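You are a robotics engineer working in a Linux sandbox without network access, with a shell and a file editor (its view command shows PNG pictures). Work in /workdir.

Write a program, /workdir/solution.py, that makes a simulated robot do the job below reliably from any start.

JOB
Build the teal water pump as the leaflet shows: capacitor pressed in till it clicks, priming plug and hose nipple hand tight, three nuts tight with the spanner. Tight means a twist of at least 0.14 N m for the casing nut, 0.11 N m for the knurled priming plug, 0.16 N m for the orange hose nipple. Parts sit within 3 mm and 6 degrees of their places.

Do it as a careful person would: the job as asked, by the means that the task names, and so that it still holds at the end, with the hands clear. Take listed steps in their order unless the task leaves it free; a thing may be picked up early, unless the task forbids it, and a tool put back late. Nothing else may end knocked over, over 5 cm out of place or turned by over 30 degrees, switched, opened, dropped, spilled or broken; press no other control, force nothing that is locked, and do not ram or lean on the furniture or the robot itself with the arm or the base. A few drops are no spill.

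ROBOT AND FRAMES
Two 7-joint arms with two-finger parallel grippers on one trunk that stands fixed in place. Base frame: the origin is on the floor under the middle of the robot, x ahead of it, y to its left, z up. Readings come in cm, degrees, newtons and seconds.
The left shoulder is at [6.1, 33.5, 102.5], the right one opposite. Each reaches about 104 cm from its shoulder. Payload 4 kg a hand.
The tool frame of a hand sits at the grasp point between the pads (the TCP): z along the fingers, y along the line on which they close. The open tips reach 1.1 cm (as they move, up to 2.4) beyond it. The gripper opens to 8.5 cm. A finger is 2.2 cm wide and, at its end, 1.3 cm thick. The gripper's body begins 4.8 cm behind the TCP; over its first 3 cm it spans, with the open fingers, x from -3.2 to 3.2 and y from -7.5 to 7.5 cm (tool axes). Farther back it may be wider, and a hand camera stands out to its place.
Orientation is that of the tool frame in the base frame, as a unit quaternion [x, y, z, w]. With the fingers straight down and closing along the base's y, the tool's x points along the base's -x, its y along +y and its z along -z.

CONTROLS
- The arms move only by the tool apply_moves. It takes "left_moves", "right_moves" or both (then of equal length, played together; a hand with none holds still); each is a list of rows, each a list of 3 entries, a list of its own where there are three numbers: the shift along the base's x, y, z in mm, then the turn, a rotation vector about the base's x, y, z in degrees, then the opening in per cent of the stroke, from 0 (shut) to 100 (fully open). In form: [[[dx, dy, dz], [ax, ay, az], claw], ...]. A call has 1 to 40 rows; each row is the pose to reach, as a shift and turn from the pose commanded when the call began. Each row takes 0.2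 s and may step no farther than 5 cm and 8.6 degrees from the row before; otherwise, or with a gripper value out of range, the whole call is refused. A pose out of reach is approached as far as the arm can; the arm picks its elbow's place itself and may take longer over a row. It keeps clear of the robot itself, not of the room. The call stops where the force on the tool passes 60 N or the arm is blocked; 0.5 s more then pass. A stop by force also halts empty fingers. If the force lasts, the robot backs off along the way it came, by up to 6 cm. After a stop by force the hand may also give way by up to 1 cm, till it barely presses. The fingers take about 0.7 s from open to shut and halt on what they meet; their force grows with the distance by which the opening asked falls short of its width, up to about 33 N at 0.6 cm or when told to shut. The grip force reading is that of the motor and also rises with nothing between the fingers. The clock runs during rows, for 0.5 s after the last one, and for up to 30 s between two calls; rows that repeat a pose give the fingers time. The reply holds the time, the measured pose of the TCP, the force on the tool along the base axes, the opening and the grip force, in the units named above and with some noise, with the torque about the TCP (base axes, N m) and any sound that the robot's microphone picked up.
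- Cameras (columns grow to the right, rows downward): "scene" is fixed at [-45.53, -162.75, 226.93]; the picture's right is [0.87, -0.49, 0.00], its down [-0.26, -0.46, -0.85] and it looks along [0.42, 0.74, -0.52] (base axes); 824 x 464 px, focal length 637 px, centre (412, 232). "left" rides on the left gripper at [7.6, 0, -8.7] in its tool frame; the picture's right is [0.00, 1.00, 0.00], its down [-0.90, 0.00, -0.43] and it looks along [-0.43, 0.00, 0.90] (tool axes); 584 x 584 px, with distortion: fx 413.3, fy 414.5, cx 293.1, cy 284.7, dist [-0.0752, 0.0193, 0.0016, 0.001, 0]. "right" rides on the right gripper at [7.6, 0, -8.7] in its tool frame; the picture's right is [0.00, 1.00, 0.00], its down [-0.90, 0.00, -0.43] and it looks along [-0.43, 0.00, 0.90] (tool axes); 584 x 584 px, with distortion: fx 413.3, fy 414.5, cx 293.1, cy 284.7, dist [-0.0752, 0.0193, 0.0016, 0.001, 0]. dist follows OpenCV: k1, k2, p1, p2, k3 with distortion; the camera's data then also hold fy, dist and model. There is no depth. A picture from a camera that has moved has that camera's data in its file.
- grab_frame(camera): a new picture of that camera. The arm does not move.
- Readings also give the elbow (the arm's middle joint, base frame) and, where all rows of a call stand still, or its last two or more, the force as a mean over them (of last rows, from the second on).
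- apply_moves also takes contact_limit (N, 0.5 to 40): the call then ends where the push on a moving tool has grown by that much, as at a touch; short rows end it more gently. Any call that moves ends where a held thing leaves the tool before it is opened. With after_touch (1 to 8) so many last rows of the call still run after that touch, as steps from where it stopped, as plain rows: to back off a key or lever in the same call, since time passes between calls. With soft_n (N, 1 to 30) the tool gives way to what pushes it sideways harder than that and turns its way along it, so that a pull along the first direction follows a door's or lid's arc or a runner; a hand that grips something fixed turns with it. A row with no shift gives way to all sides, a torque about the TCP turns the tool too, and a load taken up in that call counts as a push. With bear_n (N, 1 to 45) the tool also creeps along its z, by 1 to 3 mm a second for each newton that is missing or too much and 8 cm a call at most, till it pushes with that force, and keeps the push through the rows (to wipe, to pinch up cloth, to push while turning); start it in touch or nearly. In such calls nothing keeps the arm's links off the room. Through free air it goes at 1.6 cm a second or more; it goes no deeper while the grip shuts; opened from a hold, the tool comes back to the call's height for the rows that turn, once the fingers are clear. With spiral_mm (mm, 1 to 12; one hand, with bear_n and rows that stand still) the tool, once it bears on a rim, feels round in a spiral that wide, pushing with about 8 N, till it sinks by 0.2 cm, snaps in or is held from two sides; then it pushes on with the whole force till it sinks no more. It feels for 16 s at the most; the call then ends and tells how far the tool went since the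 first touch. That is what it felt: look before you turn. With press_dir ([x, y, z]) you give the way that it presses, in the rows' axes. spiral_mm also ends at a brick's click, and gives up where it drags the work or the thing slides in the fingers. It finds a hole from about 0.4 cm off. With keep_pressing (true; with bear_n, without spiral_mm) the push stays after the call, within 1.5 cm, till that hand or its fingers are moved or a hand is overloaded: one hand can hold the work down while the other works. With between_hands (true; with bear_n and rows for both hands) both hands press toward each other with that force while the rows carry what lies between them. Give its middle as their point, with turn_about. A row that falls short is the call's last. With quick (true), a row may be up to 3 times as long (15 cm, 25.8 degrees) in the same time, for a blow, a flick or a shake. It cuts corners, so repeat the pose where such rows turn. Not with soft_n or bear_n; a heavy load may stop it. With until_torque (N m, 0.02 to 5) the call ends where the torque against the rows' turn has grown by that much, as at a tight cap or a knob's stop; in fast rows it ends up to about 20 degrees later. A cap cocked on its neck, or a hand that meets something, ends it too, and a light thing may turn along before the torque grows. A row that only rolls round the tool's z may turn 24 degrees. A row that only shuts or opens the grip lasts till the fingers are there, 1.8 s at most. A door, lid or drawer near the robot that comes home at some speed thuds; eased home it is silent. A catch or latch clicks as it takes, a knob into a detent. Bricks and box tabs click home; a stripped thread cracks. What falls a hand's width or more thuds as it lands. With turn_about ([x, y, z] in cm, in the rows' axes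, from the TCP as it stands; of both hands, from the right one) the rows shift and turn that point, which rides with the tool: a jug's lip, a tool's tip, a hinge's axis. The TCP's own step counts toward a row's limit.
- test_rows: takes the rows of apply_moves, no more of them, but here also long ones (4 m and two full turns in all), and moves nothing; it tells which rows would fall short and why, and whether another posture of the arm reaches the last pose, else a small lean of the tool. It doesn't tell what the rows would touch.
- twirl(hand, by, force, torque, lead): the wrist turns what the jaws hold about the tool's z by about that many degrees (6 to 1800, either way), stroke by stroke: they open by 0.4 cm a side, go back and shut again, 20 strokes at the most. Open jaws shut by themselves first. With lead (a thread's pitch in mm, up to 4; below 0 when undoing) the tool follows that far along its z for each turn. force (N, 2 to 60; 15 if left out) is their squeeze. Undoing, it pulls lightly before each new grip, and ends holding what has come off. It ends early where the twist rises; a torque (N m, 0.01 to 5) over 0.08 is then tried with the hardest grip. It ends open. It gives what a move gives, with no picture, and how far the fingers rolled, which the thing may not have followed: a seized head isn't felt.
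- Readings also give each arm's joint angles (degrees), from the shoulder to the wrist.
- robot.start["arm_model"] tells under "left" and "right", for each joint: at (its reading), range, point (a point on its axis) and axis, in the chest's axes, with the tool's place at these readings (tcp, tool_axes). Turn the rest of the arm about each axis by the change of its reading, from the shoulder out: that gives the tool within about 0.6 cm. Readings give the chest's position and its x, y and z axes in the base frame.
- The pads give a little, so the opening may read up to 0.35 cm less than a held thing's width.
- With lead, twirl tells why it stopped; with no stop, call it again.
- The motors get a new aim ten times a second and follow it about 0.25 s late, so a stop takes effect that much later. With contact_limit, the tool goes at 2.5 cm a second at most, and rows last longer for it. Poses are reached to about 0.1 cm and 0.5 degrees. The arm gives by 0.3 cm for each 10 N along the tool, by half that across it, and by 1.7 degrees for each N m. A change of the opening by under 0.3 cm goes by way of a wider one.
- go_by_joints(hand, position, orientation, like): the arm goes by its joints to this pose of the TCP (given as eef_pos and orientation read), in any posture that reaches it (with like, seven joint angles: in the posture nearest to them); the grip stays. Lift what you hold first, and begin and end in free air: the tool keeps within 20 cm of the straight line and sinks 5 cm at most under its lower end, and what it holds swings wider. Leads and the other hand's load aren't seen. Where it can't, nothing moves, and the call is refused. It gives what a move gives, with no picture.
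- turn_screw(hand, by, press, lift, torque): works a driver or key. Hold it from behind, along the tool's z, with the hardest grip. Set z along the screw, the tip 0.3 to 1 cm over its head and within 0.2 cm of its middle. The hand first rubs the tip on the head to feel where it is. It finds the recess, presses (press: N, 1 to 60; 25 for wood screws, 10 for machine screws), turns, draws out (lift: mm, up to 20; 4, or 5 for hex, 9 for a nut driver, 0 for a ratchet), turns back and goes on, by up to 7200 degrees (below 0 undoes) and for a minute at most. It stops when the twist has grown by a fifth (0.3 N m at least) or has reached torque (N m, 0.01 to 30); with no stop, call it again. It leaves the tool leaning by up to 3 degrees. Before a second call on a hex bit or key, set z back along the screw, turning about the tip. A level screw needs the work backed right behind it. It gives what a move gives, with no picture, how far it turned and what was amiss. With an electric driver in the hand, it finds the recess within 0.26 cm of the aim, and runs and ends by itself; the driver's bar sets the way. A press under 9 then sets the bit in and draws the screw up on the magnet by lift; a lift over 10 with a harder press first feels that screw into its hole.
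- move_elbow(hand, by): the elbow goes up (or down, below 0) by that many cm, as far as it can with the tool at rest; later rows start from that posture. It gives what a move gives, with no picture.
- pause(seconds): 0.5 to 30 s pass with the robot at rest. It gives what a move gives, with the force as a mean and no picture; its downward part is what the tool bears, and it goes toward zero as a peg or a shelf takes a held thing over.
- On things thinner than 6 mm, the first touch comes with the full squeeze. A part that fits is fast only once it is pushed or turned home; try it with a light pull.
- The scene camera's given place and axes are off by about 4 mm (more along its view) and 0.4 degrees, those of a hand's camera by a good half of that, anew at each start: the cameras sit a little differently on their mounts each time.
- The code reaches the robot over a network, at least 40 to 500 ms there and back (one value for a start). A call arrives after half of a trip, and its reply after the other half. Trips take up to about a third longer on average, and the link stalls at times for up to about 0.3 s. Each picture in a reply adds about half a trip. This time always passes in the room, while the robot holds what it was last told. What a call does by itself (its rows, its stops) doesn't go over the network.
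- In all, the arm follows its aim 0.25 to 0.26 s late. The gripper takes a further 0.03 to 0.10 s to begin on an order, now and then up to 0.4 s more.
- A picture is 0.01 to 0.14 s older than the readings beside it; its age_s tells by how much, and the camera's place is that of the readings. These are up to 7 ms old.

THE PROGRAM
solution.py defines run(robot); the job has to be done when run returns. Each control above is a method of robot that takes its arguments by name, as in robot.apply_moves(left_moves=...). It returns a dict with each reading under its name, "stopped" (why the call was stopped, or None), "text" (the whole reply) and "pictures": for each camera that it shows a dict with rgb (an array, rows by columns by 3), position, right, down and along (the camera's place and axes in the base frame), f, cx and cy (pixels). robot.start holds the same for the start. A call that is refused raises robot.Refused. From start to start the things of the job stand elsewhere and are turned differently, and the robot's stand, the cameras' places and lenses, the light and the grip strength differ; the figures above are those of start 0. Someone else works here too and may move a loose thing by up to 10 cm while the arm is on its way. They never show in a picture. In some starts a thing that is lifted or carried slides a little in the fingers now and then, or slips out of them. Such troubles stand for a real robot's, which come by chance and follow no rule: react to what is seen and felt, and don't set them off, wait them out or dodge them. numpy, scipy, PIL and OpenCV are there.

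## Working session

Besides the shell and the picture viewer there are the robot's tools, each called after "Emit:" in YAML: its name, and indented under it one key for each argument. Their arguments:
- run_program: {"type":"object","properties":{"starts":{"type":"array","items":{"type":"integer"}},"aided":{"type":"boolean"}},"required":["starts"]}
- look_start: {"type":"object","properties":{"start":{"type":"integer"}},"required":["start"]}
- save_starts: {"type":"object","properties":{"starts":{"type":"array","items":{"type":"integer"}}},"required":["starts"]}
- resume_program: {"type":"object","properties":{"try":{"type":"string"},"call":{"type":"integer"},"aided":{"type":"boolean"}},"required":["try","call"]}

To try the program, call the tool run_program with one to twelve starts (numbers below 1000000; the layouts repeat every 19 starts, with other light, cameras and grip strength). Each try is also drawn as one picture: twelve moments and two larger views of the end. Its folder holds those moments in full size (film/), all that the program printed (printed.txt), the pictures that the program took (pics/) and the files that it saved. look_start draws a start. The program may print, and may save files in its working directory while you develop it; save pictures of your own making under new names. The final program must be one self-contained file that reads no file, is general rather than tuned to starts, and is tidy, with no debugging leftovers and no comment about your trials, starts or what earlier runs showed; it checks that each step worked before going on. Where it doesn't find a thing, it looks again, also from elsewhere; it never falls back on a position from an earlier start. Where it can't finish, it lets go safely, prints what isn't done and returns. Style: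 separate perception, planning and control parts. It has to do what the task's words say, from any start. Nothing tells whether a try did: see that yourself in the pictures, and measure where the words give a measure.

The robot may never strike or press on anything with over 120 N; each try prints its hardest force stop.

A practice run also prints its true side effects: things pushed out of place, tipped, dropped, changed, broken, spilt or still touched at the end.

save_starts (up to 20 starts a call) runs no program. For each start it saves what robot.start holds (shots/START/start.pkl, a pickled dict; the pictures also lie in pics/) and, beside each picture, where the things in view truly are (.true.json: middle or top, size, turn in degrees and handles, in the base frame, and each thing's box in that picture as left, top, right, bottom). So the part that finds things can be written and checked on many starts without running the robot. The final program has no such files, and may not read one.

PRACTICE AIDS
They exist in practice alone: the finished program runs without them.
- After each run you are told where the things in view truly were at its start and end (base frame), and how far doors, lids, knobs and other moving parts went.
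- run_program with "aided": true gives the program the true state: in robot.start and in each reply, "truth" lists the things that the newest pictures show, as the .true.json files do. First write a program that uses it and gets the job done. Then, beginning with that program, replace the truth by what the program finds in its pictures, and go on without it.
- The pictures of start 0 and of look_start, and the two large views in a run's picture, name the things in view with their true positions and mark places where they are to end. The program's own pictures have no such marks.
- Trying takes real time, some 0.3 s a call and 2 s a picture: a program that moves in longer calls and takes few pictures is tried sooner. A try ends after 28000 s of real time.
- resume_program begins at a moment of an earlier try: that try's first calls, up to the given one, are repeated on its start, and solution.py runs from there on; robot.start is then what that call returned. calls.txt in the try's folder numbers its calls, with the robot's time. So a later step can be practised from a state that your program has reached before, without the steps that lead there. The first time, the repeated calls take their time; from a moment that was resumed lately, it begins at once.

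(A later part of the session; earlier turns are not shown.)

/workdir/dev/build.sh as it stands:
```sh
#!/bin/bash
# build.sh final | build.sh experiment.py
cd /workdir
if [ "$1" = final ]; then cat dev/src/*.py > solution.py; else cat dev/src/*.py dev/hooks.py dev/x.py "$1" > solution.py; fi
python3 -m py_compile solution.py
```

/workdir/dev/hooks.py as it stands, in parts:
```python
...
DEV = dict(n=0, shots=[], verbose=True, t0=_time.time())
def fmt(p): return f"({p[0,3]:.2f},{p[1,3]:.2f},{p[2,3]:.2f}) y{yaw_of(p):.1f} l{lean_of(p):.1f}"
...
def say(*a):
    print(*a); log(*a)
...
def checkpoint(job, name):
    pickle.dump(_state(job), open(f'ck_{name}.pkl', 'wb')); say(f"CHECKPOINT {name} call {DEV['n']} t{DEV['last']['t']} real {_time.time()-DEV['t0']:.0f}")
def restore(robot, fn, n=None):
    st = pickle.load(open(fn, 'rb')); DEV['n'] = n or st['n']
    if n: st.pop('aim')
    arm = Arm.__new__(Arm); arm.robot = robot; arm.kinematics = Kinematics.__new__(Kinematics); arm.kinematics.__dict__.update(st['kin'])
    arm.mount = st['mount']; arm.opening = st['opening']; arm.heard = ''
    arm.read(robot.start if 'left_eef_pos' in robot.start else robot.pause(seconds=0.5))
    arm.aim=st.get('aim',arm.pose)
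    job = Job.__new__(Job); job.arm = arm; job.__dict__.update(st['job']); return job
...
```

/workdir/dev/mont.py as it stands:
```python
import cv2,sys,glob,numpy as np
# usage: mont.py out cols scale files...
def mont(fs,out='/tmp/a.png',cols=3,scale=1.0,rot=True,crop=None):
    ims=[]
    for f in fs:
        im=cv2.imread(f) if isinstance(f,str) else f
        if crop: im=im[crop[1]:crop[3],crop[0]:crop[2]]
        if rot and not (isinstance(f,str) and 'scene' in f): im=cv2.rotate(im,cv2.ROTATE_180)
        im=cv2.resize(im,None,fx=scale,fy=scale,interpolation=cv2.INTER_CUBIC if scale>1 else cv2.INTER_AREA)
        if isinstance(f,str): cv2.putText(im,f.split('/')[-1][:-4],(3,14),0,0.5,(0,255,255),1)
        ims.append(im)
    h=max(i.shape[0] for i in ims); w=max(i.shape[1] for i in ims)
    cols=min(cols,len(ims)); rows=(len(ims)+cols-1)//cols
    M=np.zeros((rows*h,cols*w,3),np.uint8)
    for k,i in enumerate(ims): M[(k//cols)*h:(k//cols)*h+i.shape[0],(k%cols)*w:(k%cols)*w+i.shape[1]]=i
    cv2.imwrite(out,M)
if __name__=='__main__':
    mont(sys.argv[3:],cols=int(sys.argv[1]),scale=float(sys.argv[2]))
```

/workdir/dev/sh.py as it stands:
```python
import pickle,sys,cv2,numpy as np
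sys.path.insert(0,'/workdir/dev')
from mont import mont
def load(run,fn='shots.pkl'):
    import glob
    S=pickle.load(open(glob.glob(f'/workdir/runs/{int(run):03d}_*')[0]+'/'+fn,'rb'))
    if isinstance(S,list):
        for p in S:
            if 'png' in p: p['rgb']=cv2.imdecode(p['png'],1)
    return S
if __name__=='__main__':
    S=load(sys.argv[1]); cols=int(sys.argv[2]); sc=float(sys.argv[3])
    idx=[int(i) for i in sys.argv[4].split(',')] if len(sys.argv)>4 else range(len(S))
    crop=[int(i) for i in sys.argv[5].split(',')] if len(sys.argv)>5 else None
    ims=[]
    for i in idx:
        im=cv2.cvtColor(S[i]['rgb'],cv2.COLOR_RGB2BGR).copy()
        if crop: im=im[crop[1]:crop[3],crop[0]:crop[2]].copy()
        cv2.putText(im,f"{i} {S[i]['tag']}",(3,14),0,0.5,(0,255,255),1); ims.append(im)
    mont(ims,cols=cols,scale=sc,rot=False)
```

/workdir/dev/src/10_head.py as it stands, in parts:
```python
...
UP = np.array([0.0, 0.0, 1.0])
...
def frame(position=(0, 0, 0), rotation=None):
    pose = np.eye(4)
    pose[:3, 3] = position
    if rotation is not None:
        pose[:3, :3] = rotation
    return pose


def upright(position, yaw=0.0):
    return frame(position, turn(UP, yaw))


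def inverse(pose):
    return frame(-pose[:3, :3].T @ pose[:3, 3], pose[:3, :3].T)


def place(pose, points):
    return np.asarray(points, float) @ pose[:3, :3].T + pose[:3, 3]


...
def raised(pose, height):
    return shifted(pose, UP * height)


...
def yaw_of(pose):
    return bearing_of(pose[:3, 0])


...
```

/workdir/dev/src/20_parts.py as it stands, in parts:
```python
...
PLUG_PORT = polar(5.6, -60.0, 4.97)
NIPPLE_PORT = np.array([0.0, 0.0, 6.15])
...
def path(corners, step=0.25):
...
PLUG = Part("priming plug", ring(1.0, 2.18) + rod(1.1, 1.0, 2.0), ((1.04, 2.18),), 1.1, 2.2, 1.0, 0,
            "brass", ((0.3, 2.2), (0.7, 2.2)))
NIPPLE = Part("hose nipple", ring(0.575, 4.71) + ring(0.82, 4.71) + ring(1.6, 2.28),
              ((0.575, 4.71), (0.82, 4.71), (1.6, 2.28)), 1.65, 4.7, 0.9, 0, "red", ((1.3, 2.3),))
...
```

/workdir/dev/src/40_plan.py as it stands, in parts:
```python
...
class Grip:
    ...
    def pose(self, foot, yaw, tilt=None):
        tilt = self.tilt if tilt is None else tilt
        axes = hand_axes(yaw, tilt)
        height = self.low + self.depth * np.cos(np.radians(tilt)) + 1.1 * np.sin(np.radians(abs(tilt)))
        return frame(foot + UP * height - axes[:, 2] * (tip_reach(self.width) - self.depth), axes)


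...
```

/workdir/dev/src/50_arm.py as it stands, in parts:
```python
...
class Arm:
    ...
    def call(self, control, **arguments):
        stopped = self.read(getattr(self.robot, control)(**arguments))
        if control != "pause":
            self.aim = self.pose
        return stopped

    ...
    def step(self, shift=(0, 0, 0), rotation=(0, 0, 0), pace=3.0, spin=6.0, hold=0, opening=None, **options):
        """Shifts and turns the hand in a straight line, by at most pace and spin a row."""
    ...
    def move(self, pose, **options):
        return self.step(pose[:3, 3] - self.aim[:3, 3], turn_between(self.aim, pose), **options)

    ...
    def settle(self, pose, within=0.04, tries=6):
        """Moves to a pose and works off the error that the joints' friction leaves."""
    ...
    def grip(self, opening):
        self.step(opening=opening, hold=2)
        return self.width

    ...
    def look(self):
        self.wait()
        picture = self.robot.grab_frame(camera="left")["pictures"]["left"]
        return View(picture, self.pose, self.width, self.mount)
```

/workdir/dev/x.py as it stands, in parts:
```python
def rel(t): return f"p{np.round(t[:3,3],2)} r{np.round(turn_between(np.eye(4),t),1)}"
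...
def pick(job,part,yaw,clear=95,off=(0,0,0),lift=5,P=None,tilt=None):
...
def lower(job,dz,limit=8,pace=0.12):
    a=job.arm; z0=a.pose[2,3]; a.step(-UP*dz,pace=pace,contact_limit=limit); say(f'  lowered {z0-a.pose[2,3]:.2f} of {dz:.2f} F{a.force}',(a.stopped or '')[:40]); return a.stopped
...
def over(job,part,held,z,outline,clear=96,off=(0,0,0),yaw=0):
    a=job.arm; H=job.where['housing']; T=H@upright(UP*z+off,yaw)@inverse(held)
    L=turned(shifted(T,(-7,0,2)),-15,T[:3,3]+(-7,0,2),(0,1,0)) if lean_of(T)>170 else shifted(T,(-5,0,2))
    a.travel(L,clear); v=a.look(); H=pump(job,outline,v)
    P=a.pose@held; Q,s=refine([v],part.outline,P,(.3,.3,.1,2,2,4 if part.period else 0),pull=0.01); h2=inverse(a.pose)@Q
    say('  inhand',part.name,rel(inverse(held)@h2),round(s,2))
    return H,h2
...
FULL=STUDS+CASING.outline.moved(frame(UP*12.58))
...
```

View /tmp/a.png

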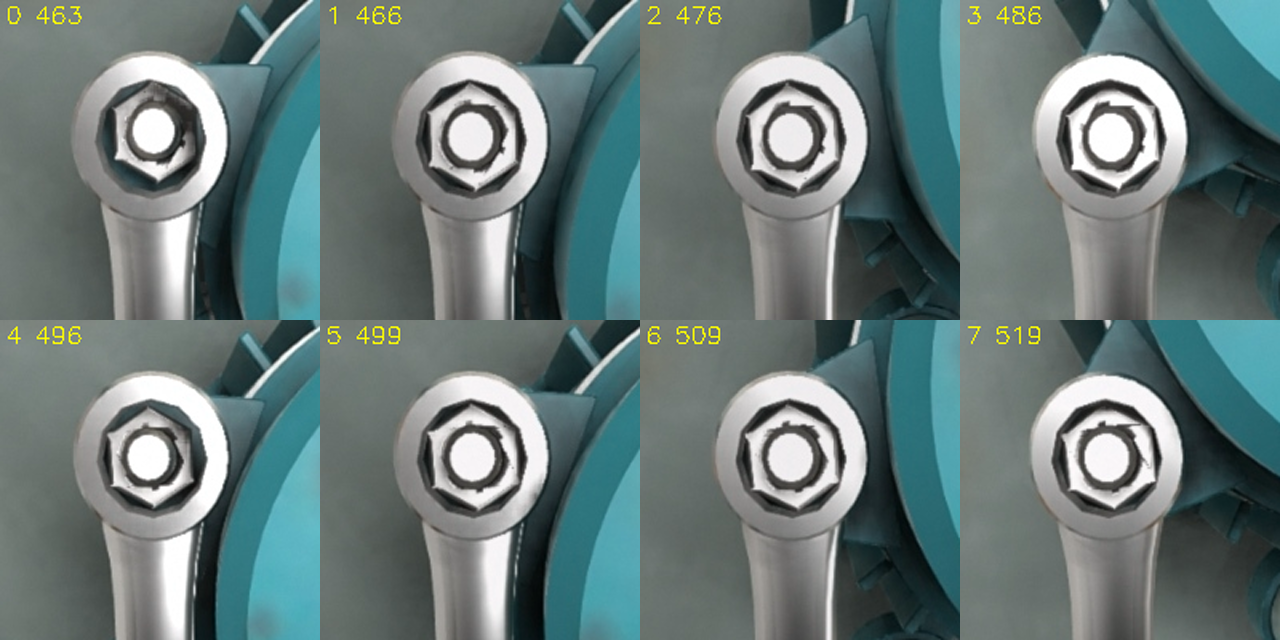

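```bash
cd /workdir; cat > /tmp/t.py <<'E'
import sys; sys.path.insert(0,'/workdir/dev')
from sh import load
for r in (16,17,18,19,20,21):
    for p in load(r):
        T=p.get('truth')
        if not T: continue
        T=T['things'] if isinstance(T,dict) else T
        print(r,p['tag'],'; '.join(f"{t['name']} {t['centre']} y{t['yaw']} t{t['tilt']} {t['foot_top_z']}" for t in T if t['name'] in('teal pump casing','end shield','red gasket') and t['centre'][2]>80 or (t['name']=='casing nut' and t['centre'][2]>80)))
E
python3 /tmp/t.py; ls runs/021_start0/film
```

```text
16 291 end shield [74.7, 30.3, 86.1] y-90.0 t0 [84.8, 87.4]; red gasket [73.7, 30.4, 86.5] y-96.0 t0 [86.4, 86.6]
16 295 end shield [74.7, 30.3, 86.1] y-90.0 t0 [84.8, 87.4]; red gasket [73.7, 30.4, 86.5] y-96.0 t0 [86.4, 86.6]
16 298 end shield [72.4, 35.8, 86.1] y-138.0 t0 [84.8, 87.4]; red gasket [71.7, 36.6, 86.5] y-143.0 t0 [86.4, 86.6]
16 304 end shield [72.4, 35.8, 86.1] y-138.0 t0 [84.8, 87.4]; red gasket [71.7, 36.6, 86.5] y-143.0 t0 [86.4, 86.6]
16 310 
16 319 teal pump casing [80.4, 14.8, 81.0] y-101.0 t0 [77.9, 84.1]
16 323 end shield [72.4, 35.8, 86.1] y-138.0 t0 [84.8, 87.4]; red gasket [71.7, 36.6, 86.5] y-143.0 t0 [86.4, 86.6]; teal pump casing [65.5, 41.6, 94.6] y-138.0 t0 [91.5, 97.8]
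16 332 end shield [72.4, 35.8, 86.1] y-138.0 t0 [84.8, 87.4]; teal pump casing [71.9, 35.3, 89.7] y-138.0 t0 [86.6, 92.8]
16 337 teal pump casing [71.9, 35.3, 89.7] y-138.0 t0 [86.6, 92.8]
16 344 teal pump casing [71.9, 35.3, 89.7] y-138.0 t0 [86.6, 92.8]
16 348 teal pump casing [71.9, 35.3, 89.7] y-138.0 t0 [86.6, 92.8]
17 353 end shield [72.4, 35.8, 86.1] y-138.0 t0 [84.8, 87.4]; red gasket [71.7, 36.6, 86.5] y-143.0 t0 [86.4, 86.6]; teal pump casing [71.9, 35.2, 89.7] y-138.0 t0 [86.6, 92.8]; casing nut [73.0, 40.5, 93.7] y-17.0 t0 [93.4, 94.1]
17 356 end shield [72.4, 35.8, 86.1] y-138.0 t0 [84.8, 87.4]; red gasket [71.7, 36.6, 86.5] y-143.0 t0 [86.4, 86.6]; teal pump casing [71.9, 35.2, 89.7] y-138.0 t0 [86.6, 92.8]; casing nut [73.6, 42.0, 91.3] y12.0 t1 [90.9, 91.6]
17 360 end shield [72.4, 35.8, 86.1] y-138.0 t0 [84.8, 87.4]; red gasket [71.7, 36.6, 86.5] y-143.0 t0 [86.4, 86.6]; teal pump casing [71.9, 35.2, 89.7] y-138.0 t0 [86.6, 92.8]; casing nut [73.5, 41.9, 89.4] y12.0 t1 [89.1, 89.7]
17 363 end shield [72.4, 35.8, 86.1] y-138.0 t0 [84.8, 87.4]; red gasket [71.7, 36.6, 86.5] y-143.0 t0 [86.4, 86.6]; teal pump casing [71.9, 35.2, 89.7] y-138.0 t0 [86.6, 92.8]; casing nut [73.5, 41.8, 88.6] y12.0 t0 [88.3, 89.0]
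17 366 end shield [72.4, 35.8, 86.1] y-138.0 t0 [84.8, 87.4]; teal pump casing [71.9, 35.2, 89.7] y-138.0 t0 [86.6, 92.8]; casing nut [73.5, 41.8, 88.6] y-48.0 t0 [88.3, 88.9]
17 369 end shield [72.4, 35.8, 86.1] y-138.0 t0 [84.8, 87.4]; teal pump casing [71.9, 35.2, 89.7] y-138.0 t0 [86.6, 92.8]; casing nut [73.5, 41.8, 88.6] y-48.0 t0 [88.3, 88.9]
17 373 end shield [72.4, 35.8, 86.1] y-138.0 t0 [84.8, 87.4]; red gasket [71.7, 36.6, 86.5] y-143.0 t0 [86.4, 86.6]; teal pump casing [71.9, 35.2, 89.7] y-138.0 t0 [86.6, 92.8]; casing nut [73.5, 41.8, 88.6] y-48.0 t0 [88.3, 88.9]
17 377 end shield [72.4, 35.8, 86.1] y-138.0 t0 [84.8, 87.4]; red gasket [71.7, 36.6, 86.5] y-143.0 t0 [86.4, 86.6]; teal pump casing [71.9, 35.2, 89.7] y-138.0 t0 [86.6, 92.8]; casing nut [73.5, 41.8, 88.6] y-108.0 t0 [88.3, 88.9]
17 381 end shield [72.4, 35.8, 86.1] y-138.0 t0 [84.8, 87.4]; red gasket [71.7, 36.6, 86.5] y-143.0 t0 [86.4, 86.6]; teal pump casing [71.9, 35.2, 89.7] y-138.0 t0 [86.6, 92.8]; casing nut [73.5, 41.8, 88.6] y-168.0 t0 [88.3, 88.9]
17 385 end shield [72.4, 35.8, 86.1] y-138.0 t0 [84.8, 87.4]; red gasket [71.7, 36.5, 86.5] y-143.0 t0 [86.4, 86.6]; teal pump casing [71.9, 35.2, 89.7] y-138.0 t0 [86.6, 92.8]; casing nut [73.5, 41.8, 88.6] y132.0 t0 [88.2, 88.9]
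17 388 end shield [72.4, 35.8, 86.1] y-138.0 t0 [84.8, 87.4]; teal pump casing [71.9, 35.2, 89.7] y-138.0 t0 [86.6, 92.8]; casing nut [73.5, 41.8, 88.5] y72.0 t0 [88.2, 88.9]
18 366 end shield [72.4, 35.8, 86.1] y-138.0 t0 [84.8, 87.4]; red gasket [71.7, 36.6, 86.5] y-143.0 t0 [86.4, 86.6]; teal pump casing [71.9, 35.2, 89.7] y-138.0 t0 [86.6, 92.8]; casing nut [73.5, 41.9, 88.6] y132.0 t0 [88.2, 88.9]
18 369 end shield [72.4, 35.8, 86.1] y-138.0 t0 [84.8, 87.4]; red gasket [71.7, 36.6, 86.5] y-143.0 t0 [86.4, 86.6]; teal pump casing [71.9, 35.2, 89.7] y-138.0 t0 [86.6, 92.8]; casing nut [73.5, 41.8, 88.5] y-108.0 t0 [88.2, 88.8]
18 372 end shield [72.4, 35.8, 86.1] y-138.0 t0 [84.8, 87.4]; red gasket [71.7, 36.6, 86.5] y-143.0 t0 [86.4, 86.6]; teal pump casing [71.9, 35.2, 89.7] y-138.0 t0 [86.6, 92.8]; casing nut [73.5, 41.9, 88.4] y12.0 t0 [88.1, 88.7]
18 375 end shield [72.4, 35.8, 86.1] y-138.0 t0 [84.8, 87.4]; red gasket [71.7, 36.6, 86.5] y-143.0 t0 [86.4, 86.6]; teal pump casing [71.9, 35.2, 89.7] y-138.0 t0 [86.6, 92.8]; casing nut [73.5, 41.9, 88.3] y132.0 t0 [88.0, 88.6]
18 378 end shield [72.4, 35.8, 86.1] y-138.0 t0 [84.8, 87.4]; red gasket [71.7, 36.6, 86.5] y-143.0 t0 [86.4, 86.6]; teal pump casing [71.9, 35.2, 89.7] y-138.0 t0 [86.6, 92.8]; casing nut [73.5, 41.9, 88.2] y-108.0 t0 [87.9, 88.5]
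18 381 end shield [72.4, 35.8, 86.1] y-138.0 t0 [84.8, 87.4]; red gasket [71.7, 36.6, 86.5] y-143.0 t0 [86.4, 86.6]; teal pump casing [71.9, 35.2, 89.7] y-138.0 t0 [86.6, 92.8]; casing nut [73.5, 41.9, 88.1] y12.0 t0 [87.8, 88.5]
18 408 end shield [72.4, 35.8, 86.1] y-138.0 t0 [84.8, 87.4]; red gasket [71.7, 36.6, 86.5] y-143.0 t0 [86.4, 86.6]; teal pump casing [71.9, 35.2, 89.7] y-138.0 t0 [86.6, 92.8]; casing nut [73.5, 41.9, 87.9] y-10.0 t0 [87.6, 88.2]
18 427 end shield [72.4, 35.8, 86.1] y-138.0 t0 [84.8, 87.4]; teal pump casing [71.9, 35.3, 89.8] y-137.0 t1 [86.5, 93.1]; casing nut [73.5, 41.9, 87.9] y-40.0 t0 [87.6, 88.2]
19 416 end shield [72.4, 35.8, 86.1] y-138.0 t0 [84.8, 87.4]; teal pump casing [71.9, 35.2, 89.7] y-138.0 t0 [86.6, 92.9]
19 423 end shield [72.4, 35.8, 86.1] y-138.0 t0 [84.8, 87.4]; teal pump casing [71.9, 35.2, 89.7] y-138.0 t0 [86.6, 92.9]
19 428 end shield [72.4, 35.8, 86.1] y-138.0 t0 [84.8, 87.4]; red gasket [71.7, 36.6, 86.5] y-143.0 t0 [86.4, 86.6]; teal pump casing [71.9, 35.2, 89.7] y-138.0 t0 [86.6, 92.9]; casing nut [73.5, 41.9, 87.9] y-14.0 t0 [87.6, 88.2]
19 435 end shield [72.4, 35.8, 86.1] y-138.0 t0 [84.8, 87.4]; red gasket [71.7, 36.6, 86.5] y-143.0 t0 [86.4, 86.6]; teal pump casing [71.9, 35.2, 89.7] y-138.0 t0 [86.6, 92.9]; casing nut [73.5, 41.9, 87.9] y-14.0 t0 [87.6, 88.2]
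19 438 end shield [72.4, 35.8, 86.1] y-138.0 t0 [84.8, 87.4]; teal pump casing [71.9, 35.2, 89.7] y-138.0 t0 [86.6, 92.9]; casing nut [73.5, 41.9, 87.9] y-13.0 t0 [87.6, 88.2]
19 441 end shield [72.4, 35.8, 86.1] y-138.0 t0 [84.8, 87.4]; teal pump casing [71.9, 35.3, 89.7] y-138.0 t0 [86.6, 92.9]; casing nut [73.5, 41.9, 87.9] y-13.0 t0 [87.6, 88.2]
19 444 end shield [72.4, 35.8, 86.1] y-138.0 t0 [84.8, 87.4]; teal pump casing [71.9, 35.3, 89.7] y-137.0 t0 [86.6, 92.9]; casing nut [73.4, 41.9, 87.9] y-13.0 t0 [87.6, 88.2]
20 416 end shield [72.4, 35.8, 86.1] y-138.0 t0 [84.8, 87.4]; teal pump casing [71.9, 35.2, 89.7] y-138.0 t0 [86.6, 92.9]
20 423 end shield [72.4, 35.8, 86.1] y-138.0 t0 [84.8, 87.4]; teal pump casing [71.9, 35.2, 89.7] y-138.0 t0 [86.6, 92.9]
20 428 end shield [72.4, 35.8, 86.1] y-138.0 t0 [84.8, 87.4]; teal pump casing [71.9, 35.2, 89.7] y-138.0 t0 [86.6, 92.9]; casing nut [73.5, 41.9, 87.9] y-14.0 t0 [87.6, 88.2]
20 431 end shield [72.4, 35.8, 86.1] y-138.0 t0 [84.8, 87.4]; teal pump casing [71.9, 35.2, 89.7] y-138.0 t0 [86.6, 92.9]; casing nut [73.5, 41.9, 87.9] y-14.0 t0 [87.6, 88.2]
20 434 end shield [72.4, 35.8, 86.1] y-138.0 t0 [84.8, 87.4]; teal pump casing [71.9, 35.2, 89.7] y-138.0 t0 [86.6, 92.9]; casing nut [73.5, 41.9, 87.9] y-14.0 t0 [87.6, 88.2]
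20 441 end shield [72.4, 35.8, 86.1] y-138.0 t0 [84.8, 87.4]; teal pump casing [71.9, 35.2, 89.7] y-138.0 t0 [86.6, 92.9]; casing nut [73.5, 41.9, 87.9] y-13.0 t0 [87.6, 88.2]
20 444 end shield [72.4, 35.8, 86.1] y-138.0 t0 [84.8, 87.4]; teal pump casing [71.9, 35.2, 89.7] y-138.0 t0 [86.6, 92.9]; casing nut [73.5, 41.9, 87.9] y-13.0 t0 [87.6, 88.2]
20 447 end shield [72.4, 35.8, 86.1] y-138.0 t0 [84.8, 87.4]; teal pump casing [71.9, 35.2, 89.7] y-138.0 t0 [86.5, 92.9]; casing nut [73.5, 41.9, 87.9] y-18.0 t0 [87.6, 88.2]
20 450 end shield [72.4, 35.8, 86.1] y-138.0 t0 [84.8, 87.4]; teal pump casing [71.9, 35.3, 89.8] y-137.0 t1 [86.5, 93.0]; casing nut [73.5, 41.9, 87.9] y-28.0 t0 [87.6, 88.2]
20 453 end shield [72.4, 35.8, 86.1] y-138.0 t0 [84.8, 87.4]; teal pump casing [71.9, 35.4, 89.9] y-137.0 t2 [86.5, 93.2]; casing nut [73.5, 41.9, 87.9] y-55.0 t0 [87.5, 88.2]
21 463 end shield [72.4, 35.8, 86.1] y-138.0 t0 [84.8, 87.4]; teal pump casing [71.9, 35.3, 89.8] y-137.0 t1 [86.5, 93.0]; casing nut [73.5, 41.9, 87.9] y-29.0 t0 [87.6, 88.2]
21 466 end shield [72.4, 35.8, 86.1] y-138.0 t0 [84.8, 87.4]; teal pump casing [71.9, 35.3, 89.8] y-137.0 t1 [86.5, 93.0]; casing nut [73.5, 41.9, 87.9] y-29.0 t0 [87.6, 88.2]
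21 476 end shield [72.4, 35.8, 86.1] y-138.0 t0 [84.8, 87.4]; teal pump casing [71.9, 35.4, 89.9] y-138.0 t2 [86.5, 93.3]; casing nut [73.5, 41.9, 87.9] y-56.0 t0 [87.5, 88.2]
21 486 end shield [72.4, 35.8, 86.1] y-138.0 t0 [84.8, 87.4]; teal pump casing [71.9, 35.5, 90.0] y-138.0 t4 [86.4, 93.7]; casing nut [73.5, 41.9, 87.9] y-86.0 t0 [87.5, 88.2]
21 496 end shield [72.4, 35.8, 86.1] y-138.0 t0 [84.8, 87.4]; teal pump casing [71.9, 35.5, 90.0] y-138.0 t3 [86.4, 93.6]; casing nut [73.5, 41.9, 87.9] y-86.0 t0 [87.5, 88.2]
21 499 end shield [72.4, 35.8, 86.1] y-138.0 t0 [84.8, 87.4]; teal pump casing [71.9, 35.5, 90.0] y-138.0 t4 [86.4, 93.7]; casing nut [73.5, 41.9, 87.9] y-86.0 t0 [87.5, 88.2]
21 509 end shield [72.4, 35.8, 86.1] y-138.0 t0 [84.8, 87.4]; teal pump casing [71.9, 35.5, 90.1] y-138.0 t4 [86.4, 93.8]; casing nut [73.5, 41.9, 87.9] y-113.0 t0 [87.5, 88.2]
21 519 end shield [72.4, 35.8, 86.1] y-138.0 t0 [84.8, 87.4]; teal pump casing [71.9, 35.5, 90.1] y-138.0 t5 [86.3, 94.0]; casing nut [73.5, 41.9, 87.8] y-143.0 t0 [87.5, 88.2]
00_688s.png
01_688s.png
02_725s.png
03_725s.png
04_764s.png
05_764s.png
06_805s.png
07_805s.png
08_850s.png
09_850s.png
10_851s.png
11_851s.png
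```

View /workdir/runs/021_start0/film.png

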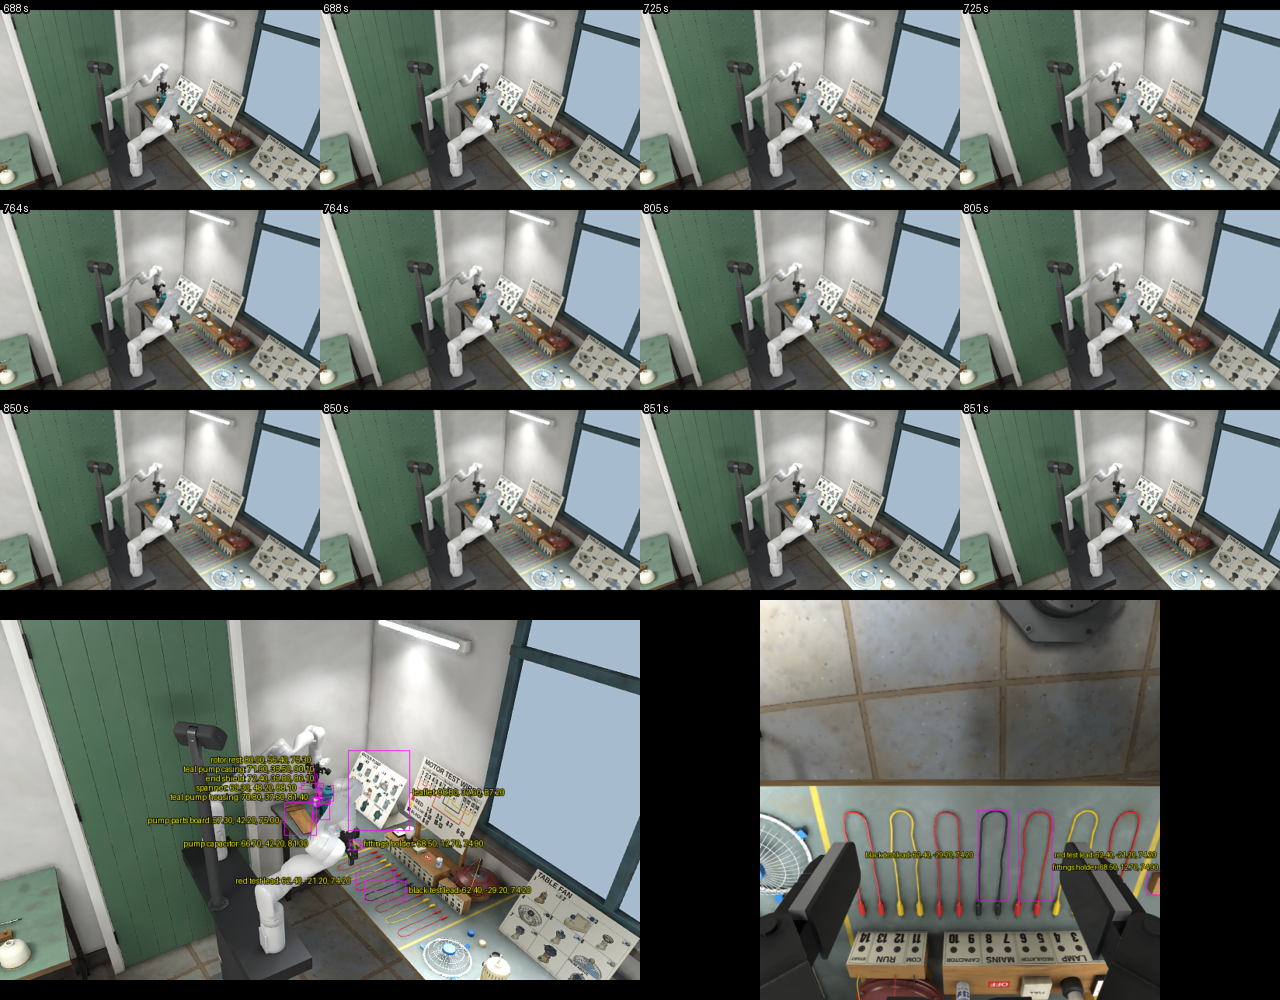

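```bash
cd /workdir
cat > dev/e.py <<'E'
def body(robot):
    job=restore(robot,'/workdir/runs/018_start0/ck_nut24.pkl',408); a=job.arm
    DEV['truth']=['plug','nipple','housing','casing']; DEV['pauses']=True
    a.grip(1.9); a.step(UP*6)
    for part,port,deep,tq in ((PLUG,PLUG_PORT,0.8,0.16),(NIPPLE,NIPPLE_PORT,1.0,0.22)):
        held,h2=pick(job,part,0,clear=97,lift=3); say(rel(h2))
        H,h2=over(job,part,held,12.58+port[2]+0.6,FULL,clear=99,off=port*[1,1,0])
        T=frame(place(H,port+UP*(12.58+0.4)),(a.pose@h2)[:3,:3]); T=upright(T[:3,3],yaw_of(T))@inverse(h2)
        a.move(raised(T,0.8)); a.settle(T,0.04,3); a.look()
        lower(job,1.4,4,0.08); say(fmt(inverse(H)@a.pose@h2)); a.look()
        job.h2=h2; checkpoint(job,part.name.split()[1])
        for k in range(6):
            a.call('twirl',hand='left',by=720,force=15,torque=tq,lead=1.25); say(a.reply['text'].split('\n')[-3:],a.stopped); a.opening=a.width
            a.look()
            if a.stopped: break
        a.grip(part.radius*2+1.5); a.step(UP*4); a.look()
E
dev/build.sh dev/e.py
```

```text
(no output)
```

Emit:
resume_program:
  try: "018_start0"
  call: 408
  aided: true

```text
start 0: the program ran to its end; ended at 1071 s after 99 calls; force stops 0; side effects: none; picture: runs/022_start0/film.png
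truly, at the start (base frame, cm): teal pump housing middle [74.6, 29.9, 81.4], turned -90.0 degrees; pump rotor middle [80.2, 56.5, 82.3], turned -95.0 degrees; pump bearing middle [57.4, 43.0, 75.5], turned -96.0 degrees; end shield middle [74.0, 43.7, 75.3], turned -87.0 degrees; red gasket middle [58.3, 52.1, 76.1], turned -96.0 degrees; shaft seal middle [56.8, 37.0, 75.7], turned -96.0 degrees; brass impeller middle [56.1, 30.0, 75.7], turned -96.0 degrees; teal pump casing middle [80.5, 14.8, 77.1], turned -101.0 degrees; pump capacitor middle [68.5, 6.2, 78.7], turned -90.0 degrees; casing nut middle [60.9, 19.8, 75.5], turned -82.0 degrees; casing nut middle [61.5, 15.3, 75.5], turned -82.0 degrees; casing nut middle [62.1, 10.8, 75.5], turned -82.0 degrees; knurled priming plug middle [68.5, 19.9, 76.1], turned -90.0 degrees; orange hose nipple middle [68.5, 13.5, 77.2], turned -90.0 degrees; pump parts board middle [57.3, 42.2, 75.0], turned -96.0 degrees; spanner middle [55.3, 9.4, 75.8], turned -92.0 degrees
truly, at the end (base frame, cm): teal pump housing middle [70.8, 37.6, 81.4], turned -141.0 degrees; end shield middle [72.3, 35.8, 86.1], turned -141.0 degrees; teal pump casing middle [71.8, 35.3, 89.7], turned -142.0 degrees; pump capacitor middle [66.9, 42.4, 81.3], turned -141.0 degrees; casing nut middle [60.9, 19.8, 75.5], turned -82.0 degrees; casing nut middle [73.7, 41.7, 87.9], turned -7.0 degrees; casing nut middle [62.1, 10.8, 75.5], turned -82.0 degrees; knurled priming plug middle [69.6, 31.3, 91.9], turned -139.0 degrees; orange hose nipple middle [71.7, 36.5, 94.3], turned -139.0 degrees; pump parts board middle [57.3, 42.2, 75.0], turned -96.0 degrees; leaflet middle [98.8, 32.6, 87.2], turned -89.0 degrees; rotor rest middle [80.0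, 56.4, 75.3], turned -95.0 degrees; nut holder middle [61.5, 15.3, 74.7], turned -82.0 degrees; fittings holder middle [68.5, 12.6, 74.9], turned -90.0 degrees; spanner middle [55.3, 9.4, 75.8], turned -92.0 degrees; spanner rest middle [55.3, 9.4, 74.8], turned -92.0 degrees
 pump (71.77,36.47,74.06) y-48.1 l0.0 0.47
  inhand priming plug p[-0.   -0.06 -0.  ] r[-0.6 -0.5  0.2] 0.64
  lowered 0.66 of 1.40 F[ 0.4  0.7 -1. ] stopped in row 10 (left hand): the force
(2.72,-4.87,17.33) y0.2 l0.4
CHECKPOINT plug call 437 t724.7 real 46
['chest axes: [[1.0, 0.0, 0.0], [0.0, 1.0, 0.0], [0.0, 0.0, 1.0]]', 'fingers rolled: 720.0', 'strokes: 6'] None
['fingers rolled: 339.0', 'strokes: 5', 'stopped: the twist at the wrist rose to the torque asked for'] the twist at the wrist rose to the torque asked for
['fingers rolled: 2.0', 'strokes: 2', 'stopped: the twist at the wrist rose to the torque asked for'] the twist at the wrist rose to the torque asked for
['fingers rolled: 2.0', 'strokes: 2', 'stopped: the twist at the wrist rose to the torque asked for'] the twist at the wrist rose to the torque asked for
['fingers rolled: 1.0', 'strokes: 2', 'stopped: the twist at the wrist rose to the torque asked for'] the twist at the wrist rose to the torque asked for
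['fingers rolled: 1.0', 'strokes: 2', 'stopped: the twist at the wrist rose to the torque asked for'] the twist at the wrist rose to the torque asked for
  spot hose nipple (68.49,13.47,74.92) y0.0 l0.0 0.71
  inhand hose nipple d [-0.01 -0.02  0.07] [ 0.8  1.1 -0. ] 0.62 prior score [0.27] w 3.31
p[-0.02 -0.03  3.54] r[-179.2   -0.    -2. ]
  pump (71.75,36.48,74.06) y-48.1 l0.0 0.49
  inhand hose nipple p[-0.02 -0.03  0.05] r[ 0.6  0.7 -0.2] 0.6
  lowered 0.67 of 1.40 F[ 1.2  0.2 -0.3] stopped in row 14 (left hand): the force
(-0.01,0.07,18.47) y-0.6 l0.2
CHECKPOINT nipple call 485 t909.7 real 463
['chest axes: [[1.0, 0.0, 0.0], [0.0, 1.0, 0.0], [0.0, 0.0, 1.0]]', 'fingers rolled: 720.0', 'strokes: 6'] None
['fingers rolled: 329.0', 'strokes: 5', 'stopped: the twist at the wrist rose to the torque asked for'] the twist at the wrist rose to the torque asked for
['fingers rolled: 2.0', 'strokes: 2', 'stopped: the twist at the wrist rose to the torque asked for'] the twist at the wrist rose to the torque asked for
['fingers rolled: 2.0', 'strokes: 2', 'stopped: the twist at the wrist rose to the torque asked for'] the twist at the wrist rose to the torque asked for
['fingers rolled: 1.0', 'strokes: 2', 'stopped: the twist at the wrist rose to the torque asked for'] the twist at the wrist rose to the torque asked for
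['fingers rolled: 2.0', 'strokes: 2', 'stopped: the twist at the wrist rose to the torque asked for'] the twist at the wrist rose to the torque asked for
real 804 calls 507
```

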